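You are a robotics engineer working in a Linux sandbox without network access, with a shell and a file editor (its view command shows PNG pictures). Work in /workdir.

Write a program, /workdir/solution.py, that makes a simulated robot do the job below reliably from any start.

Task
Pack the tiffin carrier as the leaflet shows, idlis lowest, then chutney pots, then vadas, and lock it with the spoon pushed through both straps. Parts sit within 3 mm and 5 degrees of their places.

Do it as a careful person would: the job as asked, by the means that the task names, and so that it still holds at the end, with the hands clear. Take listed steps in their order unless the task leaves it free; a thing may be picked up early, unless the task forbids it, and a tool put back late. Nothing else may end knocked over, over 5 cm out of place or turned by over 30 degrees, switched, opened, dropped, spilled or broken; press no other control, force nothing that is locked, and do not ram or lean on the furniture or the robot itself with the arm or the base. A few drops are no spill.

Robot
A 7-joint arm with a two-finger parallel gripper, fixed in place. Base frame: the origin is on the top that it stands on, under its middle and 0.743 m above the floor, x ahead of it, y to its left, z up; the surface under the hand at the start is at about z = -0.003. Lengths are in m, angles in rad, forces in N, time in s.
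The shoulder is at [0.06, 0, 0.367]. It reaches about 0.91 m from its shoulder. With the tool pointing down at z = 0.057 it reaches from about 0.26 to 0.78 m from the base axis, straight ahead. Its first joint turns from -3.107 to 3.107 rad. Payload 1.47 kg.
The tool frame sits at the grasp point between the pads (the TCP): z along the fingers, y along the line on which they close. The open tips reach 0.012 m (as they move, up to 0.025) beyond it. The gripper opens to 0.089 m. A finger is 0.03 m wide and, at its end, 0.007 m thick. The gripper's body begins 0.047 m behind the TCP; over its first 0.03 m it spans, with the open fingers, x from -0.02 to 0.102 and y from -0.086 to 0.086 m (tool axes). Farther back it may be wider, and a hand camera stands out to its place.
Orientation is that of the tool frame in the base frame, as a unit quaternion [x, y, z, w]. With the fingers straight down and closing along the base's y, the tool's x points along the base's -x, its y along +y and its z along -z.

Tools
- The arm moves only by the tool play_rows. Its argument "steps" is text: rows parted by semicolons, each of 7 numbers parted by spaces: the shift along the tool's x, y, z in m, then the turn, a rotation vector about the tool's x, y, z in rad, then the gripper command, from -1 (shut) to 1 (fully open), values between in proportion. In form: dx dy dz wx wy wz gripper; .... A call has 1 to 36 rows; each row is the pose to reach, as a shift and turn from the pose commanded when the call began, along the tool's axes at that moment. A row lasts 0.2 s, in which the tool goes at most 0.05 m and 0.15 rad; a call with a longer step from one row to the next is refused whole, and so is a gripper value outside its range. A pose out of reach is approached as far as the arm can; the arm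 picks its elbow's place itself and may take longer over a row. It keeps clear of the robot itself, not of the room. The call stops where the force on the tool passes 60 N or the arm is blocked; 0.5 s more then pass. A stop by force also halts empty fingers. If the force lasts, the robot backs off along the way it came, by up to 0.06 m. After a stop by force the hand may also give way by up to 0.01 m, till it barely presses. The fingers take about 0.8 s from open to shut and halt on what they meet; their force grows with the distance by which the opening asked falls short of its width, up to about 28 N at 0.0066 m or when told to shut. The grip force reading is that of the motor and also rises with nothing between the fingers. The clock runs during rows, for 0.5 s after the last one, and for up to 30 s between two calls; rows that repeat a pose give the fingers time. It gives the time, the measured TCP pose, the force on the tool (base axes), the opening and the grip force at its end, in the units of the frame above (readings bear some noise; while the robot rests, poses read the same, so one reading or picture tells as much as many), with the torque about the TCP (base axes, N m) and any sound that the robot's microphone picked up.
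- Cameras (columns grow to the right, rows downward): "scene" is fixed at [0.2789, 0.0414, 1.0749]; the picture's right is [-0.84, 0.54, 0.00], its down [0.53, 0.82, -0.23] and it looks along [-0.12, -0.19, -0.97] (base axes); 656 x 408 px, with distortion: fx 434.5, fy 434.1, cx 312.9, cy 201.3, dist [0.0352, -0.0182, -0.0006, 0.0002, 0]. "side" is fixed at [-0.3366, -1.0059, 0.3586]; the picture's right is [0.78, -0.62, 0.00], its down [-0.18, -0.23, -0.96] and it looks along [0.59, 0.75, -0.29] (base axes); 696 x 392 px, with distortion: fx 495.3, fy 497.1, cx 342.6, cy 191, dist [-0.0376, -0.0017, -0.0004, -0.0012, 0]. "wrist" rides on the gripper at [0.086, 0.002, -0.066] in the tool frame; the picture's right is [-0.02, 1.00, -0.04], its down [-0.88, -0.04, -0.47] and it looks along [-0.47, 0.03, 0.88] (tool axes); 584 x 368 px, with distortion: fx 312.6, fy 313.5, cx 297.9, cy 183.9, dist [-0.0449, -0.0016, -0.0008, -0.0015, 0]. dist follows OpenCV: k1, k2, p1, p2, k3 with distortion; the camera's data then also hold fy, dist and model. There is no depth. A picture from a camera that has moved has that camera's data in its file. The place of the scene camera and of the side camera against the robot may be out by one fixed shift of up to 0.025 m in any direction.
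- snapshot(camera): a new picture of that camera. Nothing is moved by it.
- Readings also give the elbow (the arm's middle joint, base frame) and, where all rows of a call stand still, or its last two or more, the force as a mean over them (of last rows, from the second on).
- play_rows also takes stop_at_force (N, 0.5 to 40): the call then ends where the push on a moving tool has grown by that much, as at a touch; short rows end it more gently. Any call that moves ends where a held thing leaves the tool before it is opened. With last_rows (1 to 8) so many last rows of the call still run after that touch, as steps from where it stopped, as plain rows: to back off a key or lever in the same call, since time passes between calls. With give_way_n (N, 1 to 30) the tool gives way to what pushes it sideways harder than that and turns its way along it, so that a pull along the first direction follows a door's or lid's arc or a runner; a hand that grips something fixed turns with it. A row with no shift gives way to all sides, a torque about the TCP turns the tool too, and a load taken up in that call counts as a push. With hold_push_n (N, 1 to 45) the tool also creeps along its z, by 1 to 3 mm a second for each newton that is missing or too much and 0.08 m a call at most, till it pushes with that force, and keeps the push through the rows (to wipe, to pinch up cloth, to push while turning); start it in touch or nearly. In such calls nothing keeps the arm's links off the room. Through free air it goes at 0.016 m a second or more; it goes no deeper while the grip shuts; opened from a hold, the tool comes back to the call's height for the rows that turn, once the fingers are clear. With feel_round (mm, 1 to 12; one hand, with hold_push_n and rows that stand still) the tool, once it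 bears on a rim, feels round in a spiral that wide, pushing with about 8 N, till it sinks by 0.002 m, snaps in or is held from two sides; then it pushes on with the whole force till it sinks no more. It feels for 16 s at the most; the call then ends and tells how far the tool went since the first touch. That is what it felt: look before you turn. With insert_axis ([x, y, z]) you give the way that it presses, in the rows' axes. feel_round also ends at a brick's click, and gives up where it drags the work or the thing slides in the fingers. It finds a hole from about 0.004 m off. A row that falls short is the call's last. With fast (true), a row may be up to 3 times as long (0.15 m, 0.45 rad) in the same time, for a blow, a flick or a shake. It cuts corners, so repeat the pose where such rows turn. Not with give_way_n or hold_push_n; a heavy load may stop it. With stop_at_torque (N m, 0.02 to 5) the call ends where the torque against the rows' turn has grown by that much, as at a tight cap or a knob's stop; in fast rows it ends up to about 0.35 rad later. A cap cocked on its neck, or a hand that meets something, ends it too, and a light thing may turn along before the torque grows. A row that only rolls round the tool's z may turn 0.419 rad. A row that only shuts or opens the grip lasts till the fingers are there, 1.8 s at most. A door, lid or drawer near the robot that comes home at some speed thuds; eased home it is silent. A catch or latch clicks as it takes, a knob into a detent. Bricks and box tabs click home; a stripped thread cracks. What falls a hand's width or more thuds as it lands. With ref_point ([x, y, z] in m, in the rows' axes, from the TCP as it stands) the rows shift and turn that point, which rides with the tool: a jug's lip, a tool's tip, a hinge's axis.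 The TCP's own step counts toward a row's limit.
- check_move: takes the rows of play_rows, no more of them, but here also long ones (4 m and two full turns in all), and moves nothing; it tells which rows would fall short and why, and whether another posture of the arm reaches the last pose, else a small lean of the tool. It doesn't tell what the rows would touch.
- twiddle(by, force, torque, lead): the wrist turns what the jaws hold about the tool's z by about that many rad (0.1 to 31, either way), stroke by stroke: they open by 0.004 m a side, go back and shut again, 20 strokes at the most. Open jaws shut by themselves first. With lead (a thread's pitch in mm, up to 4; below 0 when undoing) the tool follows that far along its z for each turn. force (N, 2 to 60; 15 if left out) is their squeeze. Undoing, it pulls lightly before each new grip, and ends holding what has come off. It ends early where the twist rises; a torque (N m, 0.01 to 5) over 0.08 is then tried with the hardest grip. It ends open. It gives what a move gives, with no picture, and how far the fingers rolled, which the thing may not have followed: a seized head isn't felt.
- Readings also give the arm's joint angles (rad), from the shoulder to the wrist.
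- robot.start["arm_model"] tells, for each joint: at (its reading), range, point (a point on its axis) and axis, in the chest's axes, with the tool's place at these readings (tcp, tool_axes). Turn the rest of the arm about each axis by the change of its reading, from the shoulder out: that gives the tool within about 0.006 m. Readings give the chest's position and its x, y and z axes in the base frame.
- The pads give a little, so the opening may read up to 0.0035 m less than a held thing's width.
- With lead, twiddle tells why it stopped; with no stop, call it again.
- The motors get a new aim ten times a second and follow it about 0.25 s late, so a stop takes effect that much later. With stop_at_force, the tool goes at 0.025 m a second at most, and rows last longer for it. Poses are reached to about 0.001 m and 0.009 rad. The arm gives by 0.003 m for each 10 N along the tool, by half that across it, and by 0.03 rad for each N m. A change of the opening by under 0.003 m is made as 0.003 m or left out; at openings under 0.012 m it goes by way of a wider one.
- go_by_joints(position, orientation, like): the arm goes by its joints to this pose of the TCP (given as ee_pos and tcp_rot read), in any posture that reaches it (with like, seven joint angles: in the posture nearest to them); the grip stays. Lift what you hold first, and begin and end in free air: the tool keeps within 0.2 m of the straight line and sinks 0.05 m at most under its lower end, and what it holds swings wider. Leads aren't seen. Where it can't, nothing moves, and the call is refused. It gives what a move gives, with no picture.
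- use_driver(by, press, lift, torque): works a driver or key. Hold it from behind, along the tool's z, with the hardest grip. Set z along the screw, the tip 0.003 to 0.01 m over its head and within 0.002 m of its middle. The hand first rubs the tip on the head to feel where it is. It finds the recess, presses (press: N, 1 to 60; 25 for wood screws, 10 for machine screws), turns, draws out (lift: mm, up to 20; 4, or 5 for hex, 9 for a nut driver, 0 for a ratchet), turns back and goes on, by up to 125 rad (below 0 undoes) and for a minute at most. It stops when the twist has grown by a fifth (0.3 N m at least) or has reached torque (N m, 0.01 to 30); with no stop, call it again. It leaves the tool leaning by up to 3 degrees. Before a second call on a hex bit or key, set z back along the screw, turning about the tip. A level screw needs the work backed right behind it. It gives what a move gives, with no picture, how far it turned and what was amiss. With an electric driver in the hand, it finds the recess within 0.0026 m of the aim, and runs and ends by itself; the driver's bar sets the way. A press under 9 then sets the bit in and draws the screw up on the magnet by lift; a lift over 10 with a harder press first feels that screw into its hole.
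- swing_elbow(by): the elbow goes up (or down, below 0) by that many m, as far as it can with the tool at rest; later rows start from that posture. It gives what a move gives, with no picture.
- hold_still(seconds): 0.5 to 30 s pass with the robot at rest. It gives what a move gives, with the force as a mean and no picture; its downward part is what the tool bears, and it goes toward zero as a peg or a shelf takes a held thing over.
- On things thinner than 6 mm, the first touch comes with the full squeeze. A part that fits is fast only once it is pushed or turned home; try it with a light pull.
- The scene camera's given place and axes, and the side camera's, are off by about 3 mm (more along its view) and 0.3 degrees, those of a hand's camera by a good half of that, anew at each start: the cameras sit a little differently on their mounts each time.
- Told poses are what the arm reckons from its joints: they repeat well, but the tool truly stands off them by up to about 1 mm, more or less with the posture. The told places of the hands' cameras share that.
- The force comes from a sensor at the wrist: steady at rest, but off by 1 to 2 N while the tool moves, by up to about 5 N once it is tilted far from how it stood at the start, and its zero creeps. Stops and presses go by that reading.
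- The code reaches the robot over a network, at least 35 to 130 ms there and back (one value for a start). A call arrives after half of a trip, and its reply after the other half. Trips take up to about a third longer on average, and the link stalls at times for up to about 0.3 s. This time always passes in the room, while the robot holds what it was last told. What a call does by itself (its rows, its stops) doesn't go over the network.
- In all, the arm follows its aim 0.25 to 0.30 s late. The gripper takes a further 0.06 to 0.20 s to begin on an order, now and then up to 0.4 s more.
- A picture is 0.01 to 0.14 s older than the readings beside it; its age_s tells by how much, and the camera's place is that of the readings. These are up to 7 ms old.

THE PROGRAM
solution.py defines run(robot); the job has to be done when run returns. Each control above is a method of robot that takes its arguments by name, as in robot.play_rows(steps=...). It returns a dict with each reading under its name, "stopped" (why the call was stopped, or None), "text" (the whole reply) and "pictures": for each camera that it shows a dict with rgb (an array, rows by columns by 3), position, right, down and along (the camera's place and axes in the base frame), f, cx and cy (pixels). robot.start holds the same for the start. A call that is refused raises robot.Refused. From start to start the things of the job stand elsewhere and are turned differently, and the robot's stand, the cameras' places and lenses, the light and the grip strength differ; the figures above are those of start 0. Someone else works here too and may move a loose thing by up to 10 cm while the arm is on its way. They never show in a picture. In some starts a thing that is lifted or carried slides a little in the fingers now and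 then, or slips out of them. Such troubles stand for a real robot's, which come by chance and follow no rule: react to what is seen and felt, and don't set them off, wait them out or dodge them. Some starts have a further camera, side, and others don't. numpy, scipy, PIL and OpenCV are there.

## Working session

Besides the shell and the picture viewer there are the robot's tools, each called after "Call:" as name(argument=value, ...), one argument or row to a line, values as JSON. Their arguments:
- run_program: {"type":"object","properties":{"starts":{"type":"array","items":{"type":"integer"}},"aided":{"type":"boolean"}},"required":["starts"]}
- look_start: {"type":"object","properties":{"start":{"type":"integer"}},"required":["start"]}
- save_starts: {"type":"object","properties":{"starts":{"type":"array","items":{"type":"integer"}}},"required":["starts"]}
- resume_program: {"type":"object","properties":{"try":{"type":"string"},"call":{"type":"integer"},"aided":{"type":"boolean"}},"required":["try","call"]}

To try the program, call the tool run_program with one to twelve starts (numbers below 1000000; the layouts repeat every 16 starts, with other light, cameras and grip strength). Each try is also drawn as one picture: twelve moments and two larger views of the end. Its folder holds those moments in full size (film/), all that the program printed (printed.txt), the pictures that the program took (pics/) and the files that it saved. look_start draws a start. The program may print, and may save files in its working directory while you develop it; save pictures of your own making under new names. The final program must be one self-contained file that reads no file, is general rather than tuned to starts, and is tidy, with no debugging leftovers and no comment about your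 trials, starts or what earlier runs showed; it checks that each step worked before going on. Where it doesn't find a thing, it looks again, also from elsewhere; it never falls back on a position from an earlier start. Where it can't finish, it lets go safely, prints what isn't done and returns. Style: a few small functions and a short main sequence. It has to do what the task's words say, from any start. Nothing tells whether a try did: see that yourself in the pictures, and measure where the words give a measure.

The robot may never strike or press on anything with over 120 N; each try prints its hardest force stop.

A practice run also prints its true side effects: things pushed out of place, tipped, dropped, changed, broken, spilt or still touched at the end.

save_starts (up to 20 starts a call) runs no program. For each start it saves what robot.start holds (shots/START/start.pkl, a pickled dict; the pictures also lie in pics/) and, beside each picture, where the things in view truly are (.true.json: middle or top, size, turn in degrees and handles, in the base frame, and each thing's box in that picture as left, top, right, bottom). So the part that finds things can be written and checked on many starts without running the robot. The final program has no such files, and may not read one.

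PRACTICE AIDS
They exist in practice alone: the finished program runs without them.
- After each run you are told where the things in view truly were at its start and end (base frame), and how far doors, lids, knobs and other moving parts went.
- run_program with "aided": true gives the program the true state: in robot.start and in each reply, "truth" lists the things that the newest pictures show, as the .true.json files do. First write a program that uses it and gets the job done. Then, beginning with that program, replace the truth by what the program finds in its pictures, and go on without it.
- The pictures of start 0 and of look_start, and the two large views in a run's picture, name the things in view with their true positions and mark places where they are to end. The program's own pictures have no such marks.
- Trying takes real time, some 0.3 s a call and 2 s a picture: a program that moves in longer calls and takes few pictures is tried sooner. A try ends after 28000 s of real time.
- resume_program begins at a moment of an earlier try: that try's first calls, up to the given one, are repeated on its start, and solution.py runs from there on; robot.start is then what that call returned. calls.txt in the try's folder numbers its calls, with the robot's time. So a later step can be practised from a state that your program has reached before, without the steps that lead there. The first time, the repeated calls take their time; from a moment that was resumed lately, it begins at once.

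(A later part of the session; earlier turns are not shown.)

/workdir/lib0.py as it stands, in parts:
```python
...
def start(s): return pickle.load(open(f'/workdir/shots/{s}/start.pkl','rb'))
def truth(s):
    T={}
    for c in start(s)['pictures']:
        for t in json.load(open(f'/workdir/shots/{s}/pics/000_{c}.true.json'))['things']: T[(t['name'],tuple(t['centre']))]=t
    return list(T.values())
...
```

View /workdir/v/a.png

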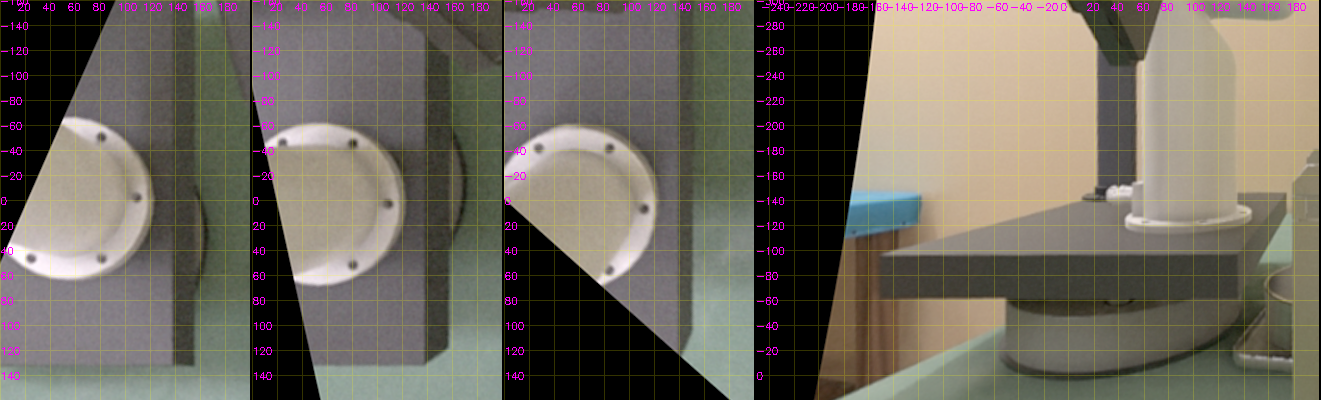

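```bash
cd /workdir && ls && cat head.py && cat lib0.py && nproc && free -g
```

```text
ba.py
fcal.py
head.py
lib0.py
mont.py
pics
pm.py
runs
shots
solution.py
start0
v
import numpy as np, pickle
from scipy.spatial.transform import Rotation as Rot
d=np.radians
Z=np.array([0,0,1.])
def unit(deg): return np.array([np.cos(d(deg)),np.sin(d(deg)),0])
def down(yaw=0., pitch=0., roll=0.):
    return Rot.from_euler('z',d(yaw))*Rot.from_euler('y',-d(pitch))*Rot.from_euler('x',d(roll))*Rot.from_quat([0,1,0,0])
def tipz(gap): return np.sqrt(0.055**2-(gap/2-0.009)**2)-0.0300
class Arm:
    def __init__(s,robot):
        s.r=robot; s.last=robot.start; s.g=1 if s.last['finger_force']<1 and s.last['finger_gap']>.085 else (-1 if s.last['finger_force']>15 else s.last['finger_gap']/.089*2-1); s.n=0; s.m=robot.start.get('arm_model'); s.chest=np.array(robot.start['chest position'])
    p=property(lambda s:np.array(s.last['ee_pos'])); R=property(lambda s:Rot.from_quat(s.last['tcp_rot']))
    def fk(s,q):
        R=np.eye(3); t=s.chest.copy(); A=[];P=[]
        for a,p,dq in zip(np.array(s.m['axis']),np.array(s.m['point']),q-s.m['at']):
            A.append(R@a); P.append(R@p+t); Ri=Rot.from_rotvec(a/np.linalg.norm(a)*dq).as_matrix(); t=t+R@(p-Ri@p); R=R@Ri
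        return R@s.m['tcp']+t,R@np.array(s.m['tool_axes']).T,np.array(A),np.array(P)
    def ik(s,p,R):
        R=R.as_matrix(); w=p-0.25*R[:,2]; az=np.arctan2(w[1],w[0]-.06)
        q=np.array([az,.4,0,1.9,0,.9,np.pi-(np.arctan2(-R[0,1],R[1,1])-az)%(2*np.pi)])
        for _ in range(30):
            t,M,A,P=s.fk(q); e=np.r_[p-t,Rot.from_matrix(R@M.T).as_rotvec()]
            if np.linalg.norm(e)<1e-4: break
            J=np.c_[np.cross(A,t-P),A].T; J[:,2]=0
            q=q+np.clip(J.T@np.linalg.solve(J@J.T+1e-4*np.eye(6),e),-.3,.3)
        q[6]=(q[6]+np.pi)%(2*np.pi)-np.pi
        return q,np.linalg.norm(e)
    def show(s,tag='',p=None,R=None):
        o=s.last
        print(tag,'t',o['time_s'],o['ee_pos'],*(['err',np.round((s.p-p)*1000,1),np.round(np.degrees((s.R*R.inv()).as_rotvec()),1)] if p is not None else []),'F',o.get('mean force',o['force']),'gap',o['finger_gap'],o['finger_force'],o['stopped'] or '',*[(k,v) for k,v in o.items() if not k.startswith('stopped') and k not in('mean force', 'text', 'time_s', 'ee_pos', 'tcp_rot', 'force', 'moment', 'finger_gap', 'finger_force', 'joint angles', 'elbow', "joints allow a turn about the tool's z of", 'chest position', 'chest axes', 'truth', 'pictures')])
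    def rows(s,p,R,step,maxn=36,rest=0):
        dd=s.R.inv().apply(np.array(p)-s.p); w=(s.R.inv()*R).as_rotvec()
        n=min(maxn-rest,max(1,int(np.ceil(max(np.linalg.norm(dd)/step,np.linalg.norm(w)/0.14)))))
        return ';'.join(' '.join('%.5f'%v for v in [*(dd*min(i,n)/n),*(w*min(i,n)/n),s.g]) for i in range(1,n+1+rest))
    def move(s,p,R=None,step=0.04,rest=0,**kw):
        R=s.R if R is None else R
        s.last=s.r.play_rows(steps=s.rows(p,R,step,rest=rest),**kw); s.show('move',p,R)
    def go(s,p,R):
        p=np.array(p,float); q,e=s.ik(p,R)
        s.last=s.r.go_by_joints(position=[float(v) for v in p],orientation=[float(v) for v in R.as_quat()],like=[float(v) for v in q]); s.show('go',p,R); print('   q',np.round(q,2),round(e,4),np.round(s.last['joint angles']-q,2))
    def check(s,p,R):
        o=s.r.check_move(steps=s.rows(p,R,0.04)); print('check',p,o.get('would fall short','ok'))
    def grip(s,gap,n=1):
        s.g=float(np.clip(gap/0.089*2-1,-1,1)); s.last=s.r.play_rows(steps=';'.join(['0 0 0 0 0 0 %.4f'%s.g]*n)); s.show('grip %.4f'%gap)
    def hold(s,t=0.5,show=False):
        s.last=s.r.hold_still(seconds=t)
        if show: s.show('hold')
    def snap(s,cam='wrist',name=None):
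        o=s.r.snapshot(camera=cam); c=dict(o['pictures'][cam]); c['ee']=s.last['ee_pos']; c['rot']=s.last['tcp_rot']; c['truth']=o.get('truth'); c['q']=s.last['joint angles']; c['gap']=s.last['finger_gap']
        pickle.dump(c,open('s%02d.pkl'%s.n,'wb')); s.n+=1
        return o
def tr(o,*names):
    print('   truth',[(t['centre'],t['yaw'],t['tilt'],t['foot_top_z']) for t in o['truth'] if any(n==t['name'].split()[-1] for n in names)])
import numpy as np, cv2, pickle, json
from scipy.spatial.transform import Rotation as Rot

def K(c): return np.array([[c['f'],0,c['cx']],[0,c.get('fy',c['f']),c['cy']],[0,0,1.]])
def axes(c):
    A=np.array([c['right'],c['down'],c['along']],float)
    u,_,v=np.linalg.svd(A); return u@v
def proj(c,P):
    P=np.asarray(P,float); q=(P-np.asarray(c['position']))@axes(c).T
    x=q[...,0]/q[...,2]; y=q[...,1]/q[...,2]
    k1,k2,p1,p2,k3=c['dist']; r=x*x+y*y; g=1+k1*r+k2*r*r+k3*r**3
    xd=x*g+2*p1*x*y+p2*(r+2*x*x); yd=y*g+p1*(r+2*y*y)+2*p2*x*y
    return np.stack([c['f']*xd+c['cx'],c['fy']*yd+c['cy']],-1)
def rays(c,uv):
    uv=np.asarray(uv,float).reshape(-1,1,2)
    n=cv2.undistortPoints(uv,K(c),np.asarray(c['dist'],float)).reshape(-1,2)
    return np.c_[n,np.ones(len(n))]@axes(c)
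def onz(c,uv,z):
    d=rays(c,uv); p=np.asarray(c['position'])
    return p+d*((z-p[2])/d[:,2:3])
def tri(obs):
    A=np.zeros((3,3));b=np.zeros(3)
    for c,uv in obs:
        d=rays(c,uv)[0]; d/=np.linalg.norm(d); M=np.eye(3)-np.outer(d,d); A+=M; b+=M@np.asarray(c['position'])
    return np.linalg.solve(A,b)
def start(s): return pickle.load(open(f'/workdir/shots/{s}/start.pkl','rb'))
def truth(s):
    T={}
    for c in start(s)['pictures']:
        for t in json.load(open(f'/workdir/shots/{s}/pics/000_{c}.true.json'))['things']: T[(t['name'],tuple(t['centre']))]=t
    return list(T.values())
def L(f): return pickle.load(open(f,'rb'))
def ortho(c,o,u,v,ur,vr,res,grid=0.01,gamma=1.0):
    o,u,v=[np.asarray(a,float) for a in (o,u,v)]
    U=np.arange(ur[0],ur[1],res); V=np.arange(vr[0],vr[1],res)
    P=o+U[None,:,None]*u+V[:,None,None]*v
    m=proj(c,P).astype(np.float32)
    im=cv2.remap(c['rgb'][...,::-1],m[...,0],m[...,1],cv2.INTER_CUBIC)
    if gamma!=1: im=((im/255.)**gamma*255).astype(np.uint8)
    if grid:
        ov=im.copy()
        for a in np.arange(np.ceil(ur[0]/grid),ur[1]/grid):
            x=int(round((a*grid-ur[0])/res)); cv2.line(ov,(x,0),(x,len(V)),(0,255,255),1)
        for a in np.arange(np.ceil(vr[0]/grid),vr[1]/grid):
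            y=int(round((a*grid-vr[0])/res)); cv2.line(ov,(0,y),(len(U),y),(0,255,255),1)
        im=cv2.addWeighted(im,0.8,ov,0.2,0)
        for a in np.arange(np.ceil(ur[0]/grid),ur[1]/grid):
            x=int(round((a*grid-ur[0])/res)); cv2.putText(im,'%d'%round(a*grid*1000),(x-8,10),0,0.33,(255,0,255),1)
        for a in np.arange(np.ceil(vr[0]/grid),vr[1]/grid):
            y=int(round((a*grid-vr[0])/res)); cv2.putText(im,'%d'%round(a*grid*1000),(0,y+4),0,0.33,(255,0,255),1)
    return im
def hcat(ims):
    h=max(i.shape[0] for i in ims); return np.hstack([np.pad(i,((0,h-i.shape[0]),(0,2),(0,0))) for i in ims])
def vcat(ims):
    w=max(i.shape[1] for i in ims); return np.vstack([np.pad(i,((0,2),(0,w-i.shape[1]),(0,0))) for i in ims])
def tile(ims,n): return vcat([hcat(ims[i:i+n]) for i in range(0,len(ims),n)])
from scipy.optimize import least_squares
import os,glob
def toolcam(c,ee,q):
    R=Rot.from_quat(q).as_matrix(); c=dict(c); c['position']=(c['position']-ee)@R
    for k in('right','down','along'): c[k]=c[k]@R
    return c
def allstarts(): return [s for s in sorted(map(int,os.listdir('/workdir/shots'))) if os.path.exists(f'/workdir/shots/{s}/start.pkl')]
def samp(im,u):
    sh=u.shape[:-1]; u=u.reshape(-1,u.shape[-2],2).astype(np.float32) if u.ndim>2 else u[None].astype(np.float32)
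    r=cv2.remap(im,u[...,0],u[...,1],cv2.INTER_LINEAR,borderMode=cv2.BORDER_REPLICATE)
    return r.reshape(sh+im.shape[2:])
def edges(c,P,T,w):
    im=c.setdefault('fl',cv2.GaussianBlur(c['rgb'].astype(np.float32),(0,0),0.7))
    u=proj(c,P); t=proj(c,P+1e-4*T)-u; n=np.c_[-t[:,1],t[:,0]]; n/=np.linalg.norm(n,axis=1)[:,None]
    s=np.arange(-w-1,w+1.01,0.25); pr=samp(im,u[:,None]+s[None,:,None]*n[:,None])
    g=np.linalg.norm(pr[:,4:]-pr[:,:-4],axis=2); g=cv2.GaussianBlur(g,(5,1),1.2); s=s[2:-2]
    i=np.argmax(g[:,2:-2],1)+2; k=np.arange(len(u)); a,b,e=g[k,i-2],g[k,i],g[k,i+2]
    off=s[i]+0.5*np.clip(0.5*(a-e)/np.minimum(a-2*b+e,-1e-6),-1,1)
    H,W=im.shape[:2]; ok=(u[:,0]>3)&(u[:,1]>3)&(u[:,0]<W-4)&(u[:,1]<H-4)
    return u+off[:,None]*n,n,np.minimum(b/6,1)*ok
def fix0(c):
    "start-0 mount correction"
    c=dict(c); A=axes(c); At=np.array([[-0.019,0.999,-0.043],[-0.880,-0.037,-0.473],[-0.474,0.0285,0.880]]); u,_,v=np.linalg.svd(At); R=A.T@(u@v)
    c['position']=np.array(c['position'])+R@np.array([3.0,-0.1,-0.4])/1000; W=Rot.from_rotvec(R@np.array([2.58,-1.39,-1.73])/1000)
    c['right'],c['down'],c['along']=W.apply(A); return c
def LP(f):
    c=json.load(open(f+'.json')); c['rgb']=cv2.imread(f+'.png')[...,::-1].copy()
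    for k in ('position','right','down','along','dist'): c[k]=np.array(c[k])
    return c
2
               total        used        free      shared  buff/cache   available
Mem:               3           0           3           0           0           3
Swap:              0           0           0
```

```bash
cd /workdir && cat fcal.py && cat ba.py && cat pm.py && cat solution.py | tail -60 && ls runs runs/*
```

```text
from lib0 import *
def tipz(gap): return np.sqrt(0.055**2-(gap/2-0.009)**2)-0.0300
def fmodel(m,gap):
    g=gap/2; t=tipz(gap); P=[];T=[]
    for sg in(-1,1):
        for a,b,n in [((-.010,g+m[0],t+m[1]),(.010,g+m[0],t+m[1]),12),((-m[2],g+m[0],t-.008),(-m[2],g+m[0],t-.03),12),((m[3],g+m[4],t-.007),(m[3],g+m[4],t-.016),8),((.0145,g+.0025,t+m[5]),(.0145,g+.005,t+m[5]),4)]:
            a=np.array(a)*[1,sg,1];b=np.array(b)*[1,sg,1]; P.append(np.linspace(a,b,n)); T.append(np.tile((b-a)/np.linalg.norm(b-a),(n,1)))
    return np.vstack(P),np.vstack(T)
M0=np.array([0,-0.001,.015,.016,.0065,-0.0012])
def fcal(c,gap,m=M0):
    P,T=fmodel(m,gap)
    im=cv2.GaussianBlur(np.log(c['rgb'].astype(np.float32).max(2)+10),(0,0),1.5)
    u=proj(c,P); t=proj(c,P+1e-4*T)-u; n=np.c_[-t[:,1],t[:,0]]; n/=np.linalg.norm(n,axis=1)[:,None]
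    mid=proj(c,np.c_[0*P[:,0],np.sign(P[:,1])*(gap/2+.003),0*P[:,0]+tipz(gap)-.015]); n*=np.sign(((u-mid)*n).sum(1))[:,None]
    G=np.stack(np.meshgrid(*[np.arange(-.007,.0071,.0007)]*3),-1).reshape(-1,3)
    U=proj(c,P[None]-G[:,None]); sc=np.clip(samp(im,U+2*n)-samp(im,U-2*n),-.3,.3).mean(1)
    x=G[sc.argmax()]
    for w in(4,2):
        e,n,wt=edges(c,P-x,T,w)
        o=least_squares(lambda x:((proj(c,P-x)-e)*n).sum(1)*wt,x,loss='cauchy',f_scale=0.5,x_scale=1e-3); x=o.x
    return x,(e,n,wt),np.median(abs(o.fun))
if __name__=='__main__':
    D=[]
    for s in allstarts():
        d=start(s); D.append((toolcam(d['pictures']['wrist'],d['ee_pos'],d['tcp_rot']),d['finger_gap']))
    m=M0
    for it in range(2):
        R=[fcal(c,g,m) for c,g in D]
        def res(v):
            X=v[6:].reshape(-1,3)
            return np.concatenate([((proj(c,fmodel(v[:6],g)[0]-x)-r[1][0])*r[1][1]).sum(1)*r[1][2] for (c,g),x,r in zip(D,X,R)]+[X.ravel()/0.002*0.3,(v[:6]-M0)/np.array([.0003,.002,.0003,.0003,.002,.002])*.3])
        o=least_squares(res,np.r_[m,np.ravel([r[0] for r in R])],x_scale=1e-3,loss='soft_l1',f_scale=0.7); m=o.x[:6]; X=o.x[6:].reshape(-1,3)
        print(np.round(m*1000,2),X.mean(0)*1000,X.std(0)*1000,np.median(abs(o.fun)))
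    print(np.round(X[:12]*1000,1),np.round([r[2] for r in R],2))
    print(np.array([c['position'] for c,g in D]).min(0),np.array([c['position'] for c,g in D]).max(0),[ (min(v),max(v)) for v in zip(*[(c['f'],c['along'][0],c['along'][1]) for c,g in D])])
from lib0 import *
import sys,itertools
def ba(C,verbose=True):
    sift=cv2.SIFT_create(contrastThreshold=0.02,enable_precise_upscale=True); F=[]
    for c in C:
        k,d=sift.detectAndCompute(cv2.cvtColor(c['rgb'],cv2.COLOR_RGB2GRAY),None); r=rays(c,[q.pt for q in k]); F.append((r/np.linalg.norm(r,axis=1)[:,None],d))
    M=[]
    for i,j in itertools.combinations(range(len(C)),2):
        b=C[j]['position']-C[i]['position']
        if np.linalg.norm(b)<0.03: continue
        for m,n in cv2.BFMatcher().knnMatch(F[i][1],F[j][1],k=2):
            if m.distance<0.75*n.distance:
                a,e=F[i][0][m.queryIdx],F[j][0][m.trainIdx]; x=np.cross(a,e)
                if np.linalg.norm(x)<0.05: continue
                t=np.linalg.lstsq(np.c_[a,-e],b,rcond=None)[0]
                if abs(x@b)/np.linalg.norm(x)<0.008 and t.min()>0.15 and t.max()<0.9: M.append((i,j,*a,*e,t.mean()))
    M=np.array(M); I,J=M[:,0].astype(int),M[:,1].astype(int)
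    Rt=Rot.from_quat([c['rot'] for c in C]); P=np.array([c['position'] for c in C])
    def res(v):
        p=P+Rt.apply(v[:3])+v[6:].reshape(-1,6)[:,:3]; w=Rt.apply(v[3:6])+v[6:].reshape(-1,6)[:,3:]
        a=M[:,2:5]+np.cross(w[I],M[:,2:5]); e=M[:,5:8]+np.cross(w[J],M[:,5:8]); x=np.cross(a,e)
        r=(x*(p[J]-p[I])).sum(1)/np.linalg.norm(x,axis=1)/M[:,8]*300/0.4
        r=np.sign(r)*np.sqrt(2*np.log1p(r*r/2))
        return np.r_[r,v[:3]/0.005,v[3:6]/0.004,(v[6:].reshape(-1,6)/np.array([.0002]*3+[.0005]*3)).ravel()]
    o=least_squares(res,np.zeros(6+6*len(C)),x_scale=1e-3); sd=np.sqrt(np.diag(np.linalg.inv(o.jac.T@o.jac)))
    if verbose: print(len(M),'t',np.round(o.x[:3]*1000,2),'r(mrad)',np.round(o.x[3:6]*1000,2),'sd',np.round(sd[:6]*1000,2),np.median(abs(o.fun[:len(M)])))
    return o.x[:6],sd[:6]
if __name__=='__main__':
    ba([L(f) for f in sys.argv[1:]])
import sys,cv2,numpy as np,pickle
out,cols,sc=sys.argv[1],int(sys.argv[2]),float(sys.argv[3])
ims=[]
for f in sys.argv[4:]:
    im=pickle.load(open(f,'rb'))['rgb'][...,::-1]
    if im.shape[1]==584: im=im[::-1,::-1]
    if ims: im=cv2.resize(im,ims[0].shape[1::-1],interpolation=cv2.INTER_CUBIC)
    else: im=cv2.resize(im,None,fx=sc,fy=sc,interpolation=cv2.INTER_CUBIC if sc>1 else cv2.INTER_AREA)
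    im=im.copy(); cv2.putText(im,'/'.join(f.split('/')[-2:]),(3,12),0,0.4,(0,255,255),1)
    ims.append(im)
while len(ims)%cols: ims.append(ims[0]*0)
cv2.imwrite(out,np.vstack([np.hstack(ims[i:i+cols]) for i in range(0,len(ims),cols)]))
    def __init__(s,robot):
        s.r=robot; s.last=robot.start; s.g=1 if s.last['finger_force']<1 and s.last['finger_gap']>.085 else (-1 if s.last['finger_force']>15 else s.last['finger_gap']/.089*2-1); s.n=0; s.m=robot.start.get('arm_model'); s.chest=np.array(robot.start['chest position'])
    p=property(lambda s:np.array(s.last['ee_pos'])); R=property(lambda s:Rot.from_quat(s.last['tcp_rot']))
    def fk(s,q):
        R=np.eye(3); t=s.chest.copy(); A=[];P=[]
        for a,p,dq in zip(np.array(s.m['axis']),np.array(s.m['point']),q-s.m['at']):
            A.append(R@a); P.append(R@p+t); Ri=Rot.from_rotvec(a/np.linalg.norm(a)*dq).as_matrix(); t=t+R@(p-Ri@p); R=R@Ri
        return R@s.m['tcp']+t,R@np.array(s.m['tool_axes']).T,np.array(A),np.array(P)
    def ik(s,p,R):
        R=R.as_matrix(); w=p-0.25*R[:,2]; az=np.arctan2(w[1],w[0]-.06)
        q=np.array([az,.4,0,1.9,0,.9,np.pi-(np.arctan2(-R[0,1],R[1,1])-az)%(2*np.pi)])
        for _ in range(30):
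            t,M,A,P=s.fk(q); e=np.r_[p-t,Rot.from_matrix(R@M.T).as_rotvec()]
            if np.linalg.norm(e)<1e-4: break
            J=np.c_[np.cross(A,t-P),A].T; J[:,2]=0
            q=q+np.clip(J.T@np.linalg.solve(J@J.T+1e-4*np.eye(6),e),-.3,.3)
        q[6]=(q[6]+np.pi)%(2*np.pi)-np.pi
        return q,np.linalg.norm(e)
    def show(s,tag='',p=None,R=None):
        o=s.last
        print(tag,'t',o['time_s'],o['ee_pos'],*(['err',np.round((s.p-p)*1000,1),np.round(np.degrees((s.R*R.inv()).as_rotvec()),1)] if p is not None else []),'F',o.get('mean force',o['force']),'gap',o['finger_gap'],o['finger_force'],o['stopped'] or '',*[(k,v) for k,v in o.items() if not k.startswith('stopped') and k not in('mean force', 'text', 'time_s', 'ee_pos', 'tcp_rot', 'force', 'moment', 'finger_gap', 'finger_force', 'joint angles', 'elbow', "joints allow a turn about the tool's z of", 'chest position', 'chest axes', 'truth', 'pictures')])
    def rows(s,p,R,step,maxn=36,rest=0):
        dd=s.R.inv().apply(np.array(p)-s.p); w=(s.R.inv()*R).as_rotvec()
        n=min(maxn-rest,max(1,int(np.ceil(max(np.linalg.norm(dd)/step,np.linalg.norm(w)/0.14)))))
        return ';'.join(' '.join('%.5f'%v for v in [*(dd*min(i,n)/n),*(w*min(i,n)/n),s.g]) for i in range(1,n+1+rest))
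    def move(s,p,R=None,step=0.04,rest=0,**kw):
        R=s.R if R is None else R
        s.last=s.r.play_rows(steps=s.rows(p,R,step,rest=rest),**kw); s.show('move',p,R)
    def go(s,p,R):
        p=np.array(p,float); q,e=s.ik(p,R)
        s.last=s.r.go_by_joints(position=[float(v) for v in p],orientation=[float(v) for v in R.as_quat()],like=[float(v) for v in q]); s.show('go',p,R)
    def check(s,p,R):
        o=s.r.check_move(steps=s.rows(p,R,0.04)); print('check',p,o.get('would fall short','ok'))
    def grip(s,gap,n=1):
        s.g=float(np.clip(gap/0.089*2-1,-1,1)); s.last=s.r.play_rows(steps=';'.join(['0 0 0 0 0 0 %.4f'%s.g]*n)); s.show('grip %.4f'%gap)
    def hold(s,t=0.5,show=False):
        s.last=s.r.hold_still(seconds=t)
        if show: s.show('hold')
    def snap(s,cam='wrist',name=None):
        o=s.r.snapshot(camera=cam); c=dict(o['pictures'][cam]); c['ee']=s.last['ee_pos']; c['rot']=s.last['tcp_rot']; c['truth']=o.get('truth'); c['q']=s.last['joint angles']; c['gap']=s.last['finger_gap']
        pickle.dump(c,open('s%02d.pkl'%s.n,'wb')); s.n+=1
        return o
def tr(o,*names):
    print('   truth',[(t['centre'],t['yaw'],t['tilt'],t['foot_top_z']) for t in o['truth'] if any(n==t['name'].split()[-1] for n in names)])
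S=np.array([.06,0,0])
def az(p): return np.degrees(np.arctan2(p[1],p[0]-.06))
def run(robot):
    a=Arm(robot); T=robot.start['truth']; a.show=lambda *x,**k:None
    def at(n): return np.array([t['centre'] for t in T if t['name'].split()[-1] in n])*[1,1,0]
    def see(p,R):
        v=(p-S)*[1,1,0]; r=np.linalg.norm(v); p=S+v/r*np.clip(r,.29,.64)+p[2]*Z
        try: a.go(p,R)
        except robot.Refused as e: print('refused',p,e); return
        a.hold(); a.snap(); print(a.n-1,a.last['time_s'])
    A=[-90,-54,-18,18,54,90]
    a.move(a.p*[1,1,0]+.42*Z)
    for z in (A if az(a.p)<0 else A[::-1]): see(S+.37*unit(z)+.45*Z,down(z+90,-30))
    for names,h in ((('tin','lid'),.29),(('frame',),.29),(('pot','vada','idli'),.29),(('handle',),.26)):
        c=at(names).mean(0)
        for y in ((60,180,300) if h>.27 else (90,270)): see(c-.02*unit(az(c)+y)+h*Z,down(az(c)+y,-10))
runs:
002_start0
004_start0
005_start0
006_start0
007_start1
007_start13
007_start3
007_start37
007_start7
007_start9

runs/002_start0:
calls.txt
film
film.png
pics
printed.txt
solution.py

runs/004_start0:
calls.txt
film
film.png
pics
printed.txt
s00.pkl
s01.pkl
s02.pkl
s03.pkl
s04.pkl
s05.pkl
s06.pkl
s07.pkl
s08.pkl
s09.pkl
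s10.pkl
s11.pkl
s12.pkl
s13.pkl
s14.pkl
s15.pkl
s16.pkl
s17.pkl
s18.pkl
s19.pkl
solution.py

runs/005_start0:
calls.txt
film
film.png
pics
printed.txt
s00.pkl
s01.pkl
s02.pkl
s03.pkl
s04.pkl
s05.pkl
s06.pkl
s07.pkl
s08.pkl
s09.pkl
s10.pkl
s11.pkl
s12.pkl
s13.pkl
solution.py

runs/006_start0:
calls.txt
film
film.png
pics
printed.txt
s00.pkl
s01.pkl
s02.pkl
s03.pkl
s04.pkl
s05.pkl
solution.py

runs/007_start1:
calls.txt
film
film.png
pics
printed.txt
s00.pkl
s01.pkl
s02.pkl
s03.pkl
s04.pkl
s05.pkl
s06.pkl
s07.pkl
s08.pkl
s09.pkl
s10.pkl
s11.pkl
s12.pkl
s13.pkl
s14.pkl
s15.pkl
s16.pkl
solution.py

runs/007_start13:
calls.txt
film
film.png
pics
printed.txt
s00.pkl
s01.pkl
s02.pkl
s03.pkl
s04.pkl
s05.pkl
s06.pkl
s07.pkl
s08.pkl
s09.pkl
s10.pkl
s11.pkl
s12.pkl
s13.pkl
s14.pkl
s15.pkl
solution.py

runs/007_start3:
calls.txt
film
film.png
pics
printed.txt
s00.pkl
s01.pkl
s02.pkl
s03.pkl
s04.pkl
s05.pkl
s06.pkl
s07.pkl
s08.pkl
s09.pkl
s10.pkl
s11.pkl
s12.pkl
s13.pkl
s14.pkl
s15.pkl
s16.pkl
solution.py

runs/007_start37:
calls.txt
film
film.png
pics
printed.txt
s00.pkl
s01.pkl
s02.pkl
s03.pkl
s04.pkl
s05.pkl
s06.pkl
s07.pkl
s08.pkl
s09.pkl
s10.pkl
s11.pkl
s12.pkl
s13.pkl
s14.pkl
s15.pkl
s16.pkl
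solution.py

runs/007_start7:
calls.txt
film
film.png
pics
printed.txt
s00.pkl
s01.pkl
s02.pkl
s03.pkl
s04.pkl
s05.pkl
s06.pkl
s07.pkl
s08.pkl
s09.pkl
s10.pkl
s11.pkl
s12.pkl
s13.pkl
s14.pkl
s15.pkl
s16.pkl
solution.py

runs/007_start9:
calls.txt
film
film.png
pics
printed.txt
s00.pkl
s01.pkl
s02.pkl
s03.pkl
s04.pkl
s05.pkl
s06.pkl
s07.pkl
s08.pkl
s09.pkl
s10.pkl
s11.pkl
s12.pkl
s13.pkl
s14.pkl
s15.pkl
s16.pkl
solution.py
```

```bash
cd /workdir && python pm.py v/a.png 3 0.85 runs/007_start1/s06.pkl runs/007_start1/s09.pkl runs/007_start1/s12.pkl runs/007_start7/s07.pkl runs/007_start7/s10.pkl runs/007_start7/s13.pkl runs/007_start3/s08.pkl runs/007_start3/s11.pkl runs/007_start3/s15.pkl && echo ok
```

```text
ok
```

View /workdir/start0/pics/000_scene.png

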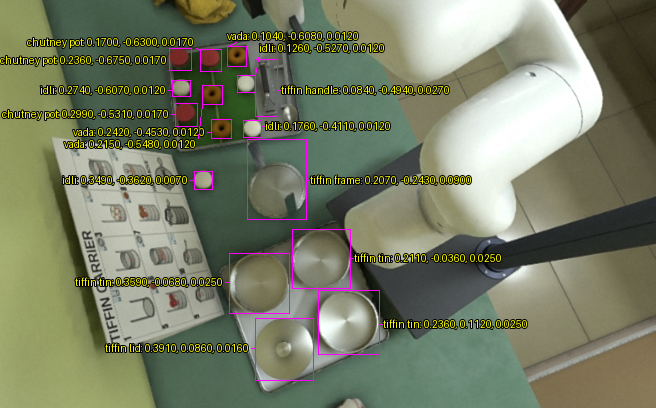

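View /workdir/v/a.png

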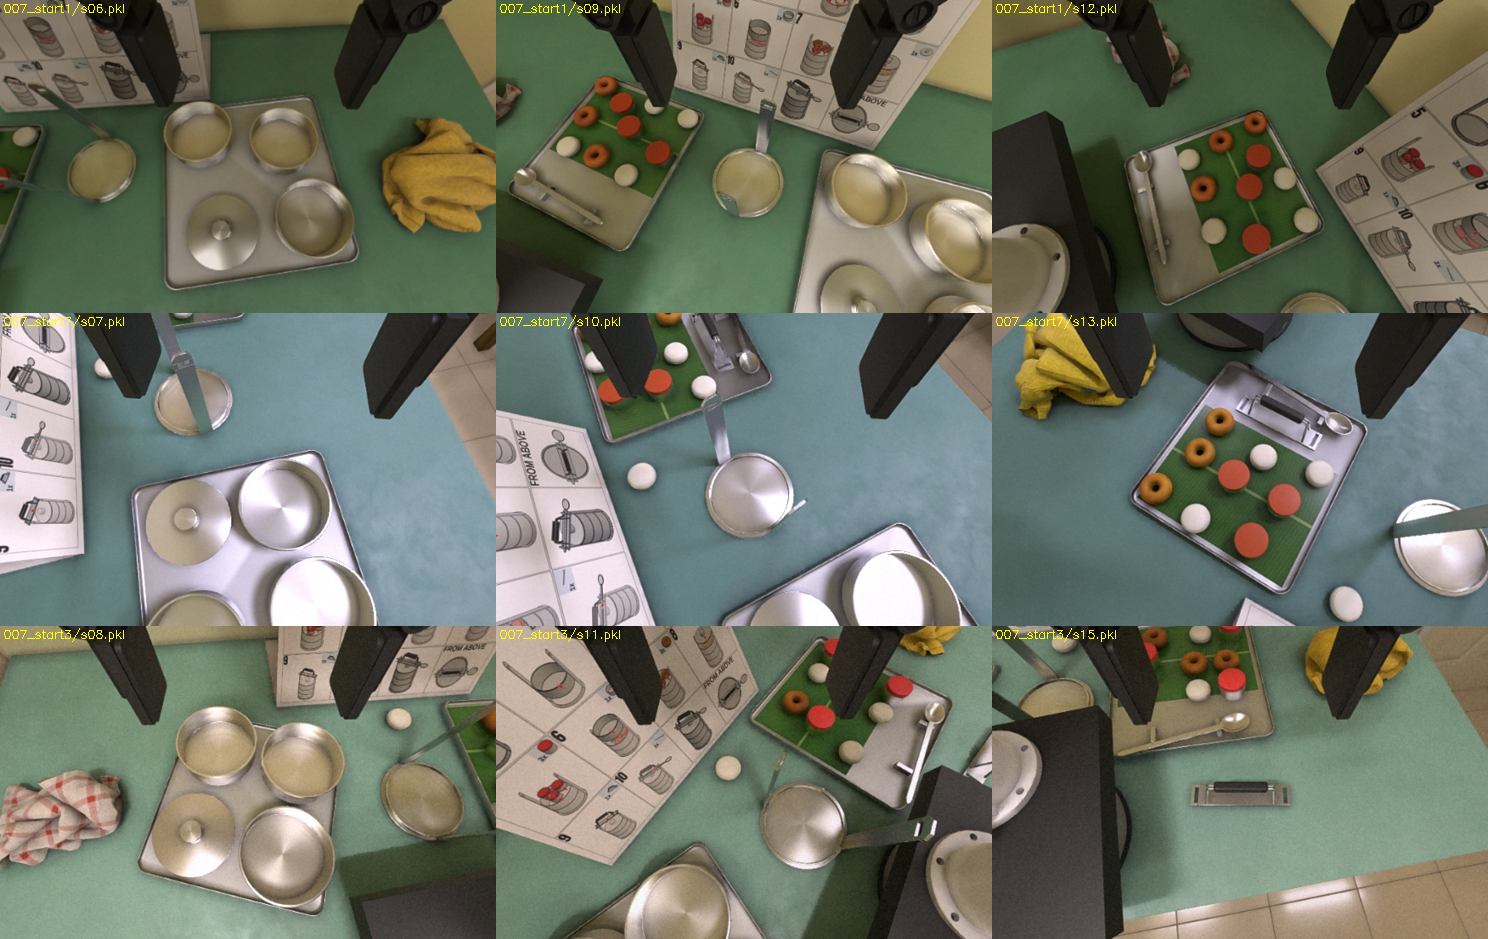

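```bash
cd /workdir && python - <<'E'
from lib0 import *
d=start(0)
np.set_printoptions(precision=4,suppress=True,linewidth=150)
for k,v in d['arm_model'].items(): print(k,np.array(v).tolist())
print([k for k in d])
for t in truth(0): print({k:v for k,v in t.items() if k!='box'})
print({k:v for k,v in d['pictures']['wrist'].items() if k!='rgb'})
import scipy; print(scipy.__version__,cv2.__version__,np.__version__)
E
python pm.py v/a.png 3 0.85 runs/006_start0/s0[0-5].pkl; cat runs/007_start1/calls.txt | head -20
```

```text
at [-1.64462, -0.17523, 0.07191, 2.21168, 0.01396, 1.10375, 1.56155]
range [[-3.05433, 3.05433], [-2.02458, 2.05949], [-3.05433, 3.05433], [-0.05236, 3.15905], [-3.05433, 3.05433], [-1.65806, 3.10669], [-3.05433, 3.05433]]
point [[0.06, 0.0, 0.0], [0.06, 0.0, 0.0], [0.0638, 0.0509, 0.2885], [0.0637, -0.0008, 0.2977], [0.0617, -0.3415, 0.213], [0.0617, -0.3415, 0.213], [0.061, -0.4176, 0.1161]]
axis [[0.0, 0.0, 1.0], [0.9973, -0.0737, 0.0], [0.0129, 0.1739, 0.9847], [0.9999, -0.0029, -0.0125], [-0.0082, -0.8933, -0.4494], [1.0, -0.0092, -0.0001], [-0.0001, -0.001, -1.0]]
slides [False, False, False, False, False, False, False]
tcp [0.0609, -0.4178, -0.0337]
tool_axes [[-1.0, -0.0001, 0.0001], [-0.0001, 1.0, -0.001], [-0.0001, -0.001, -1.0]]
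['stopped', 'text', 'time_s', 'ee_pos', 'tcp_rot', 'force', 'moment', 'finger_gap', 'finger_force', 'joint angles', 'elbow', 'chest position', 'chest axes', 'pictures', 'arm_model']
{'name': 'tiffin frame', 'centre': [0.207, -0.243, 0.09], 'size': [0.145, 0.145, 0.187], 'yaw': 92.0, 'tilt': 0, 'foot_top_z': [-0.003, 0.184]}
{'name': 'tiffin tin', 'centre': [0.211, -0.036, 0.025], 'size': [0.131, 0.131, 0.049], 'yaw': 81.0, 'tilt': 0, 'foot_top_z': [0.001, 0.05]}
{'name': 'tiffin tin', 'centre': [0.359, -0.068, 0.025], 'size': [0.131, 0.131, 0.049], 'yaw': 123.0, 'tilt': 0, 'foot_top_z': [0.001, 0.05]}
{'name': 'tiffin tin', 'centre': [0.236, 0.112, 0.025], 'size': [0.131, 0.131, 0.049], 'yaw': 77.0, 'tilt': 0, 'foot_top_z': [0.001, 0.05]}
{'name': 'tiffin lid', 'centre': [0.391, 0.086, 0.016], 'size': [0.133, 0.133, 0.03], 'yaw': -177.0, 'tilt': 0, 'foot_top_z': [0.001, 0.031]}
{'name': 'idli', 'centre': [0.349, -0.362, 0.007], 'size': [0.045, 0.045, 0.021], 'yaw': 166.0, 'tilt': 0, 'foot_top_z': [-0.003, 0.018]}
{'name': 'idli', 'centre': [0.176, -0.411, 0.012], 'size': [0.045, 0.045, 0.021], 'yaw': -160.0, 'tilt': 0, 'foot_top_z': [0.001, 0.022]}
{'name': 'idli', 'centre': [0.126, -0.527, 0.012], 'size': [0.045, 0.045, 0.021], 'yaw': -76.0, 'tilt': 0, 'foot_top_z': [0.001, 0.022]}
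{'name': 'idli', 'centre': [0.274, -0.607, 0.012], 'size': [0.045, 0.045, 0.021], 'yaw': -150.0, 'tilt': 0, 'foot_top_z': [0.001, 0.022]}
{'name': 'chutney pot', 'centre': [0.299, -0.531, 0.017], 'size': [0.049, 0.049, 0.032], 'yaw': -64.0, 'tilt': 0, 'foot_top_z': [0.001, 0.033]}
{'name': 'chutney pot', 'centre': [0.236, -0.675, 0.017], 'size': [0.049, 0.049, 0.032], 'yaw': -174.0, 'tilt': 0, 'foot_top_z': [0.001, 0.033]}
{'name': 'chutney pot', 'centre': [0.17, -0.63, 0.017], 'size': [0.049, 0.049, 0.032], 'yaw': -138.0, 'tilt': 0, 'foot_top_z': [0.001, 0.033]}
{'name': 'vada', 'centre': [0.242, -0.453, 0.012], 'size': [0.049, 0.051, 0.021], 'yaw': 174.0, 'tilt': 0, 'foot_top_z': [0.001, 0.022]}
{'name': 'vada', 'centre': [0.215, -0.548, 0.012], 'size': [0.049, 0.051, 0.021], 'yaw': 16.0, 'tilt': 0, 'foot_top_z': [0.001, 0.022]}
{'name': 'vada', 'centre': [0.104, -0.608, 0.012], 'size': [0.049, 0.051, 0.021], 'yaw': 32.0, 'tilt': 0, 'foot_top_z': [0.001, 0.022]}
{'name': 'tiffin handle', 'centre': [0.084, -0.494, 0.027], 'size': [0.158, 0.035, 0.052], 'yaw': 67.0, 'tilt': 0, 'foot_top_z': [0.001, 0.053]}
{'position': array([-0.0254, -0.4156,  0.4011]), 'right': array([0.0193, 0.9989, 0.0413]), 'down': array([ 0.8804, -0.0366,  0.4729]), 'along': array([ 0.4739,  0.0273, -0.8802]), 'f': 312.6, 'cx': 297.9, 'cy': 183.9, 'fy': 313.5, 'dist': array([-0.0449, -0.0016, -0.0008, -0.0015,  0.    ]), 'model': 'radial', 'age_s': 0.018}
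1.16.1 4.12.0 2.3.5
1 1.0 s play_rows
2 2.4 s go_by_joints
3 3.5 s hold_still
4 3.6 s snapshot
5 5.3 s go_by_joints
6 6.4 s hold_still
7 6.5 s snapshot
8 8.0 s go_by_joints
9 9.1 s hold_still
10 9.2 s snapshot
11 11.6 s go_by_joints
12 12.7 s hold_still
13 12.7 s snapshot
14 14.3 s go_by_joints
15 15.4 s hold_still
16 15.5 s snapshot
17 17.0 s go_by_joints
18 18.1 s hold_still
19 18.2 s snapshot
20 22.4 s go_by_joints
```

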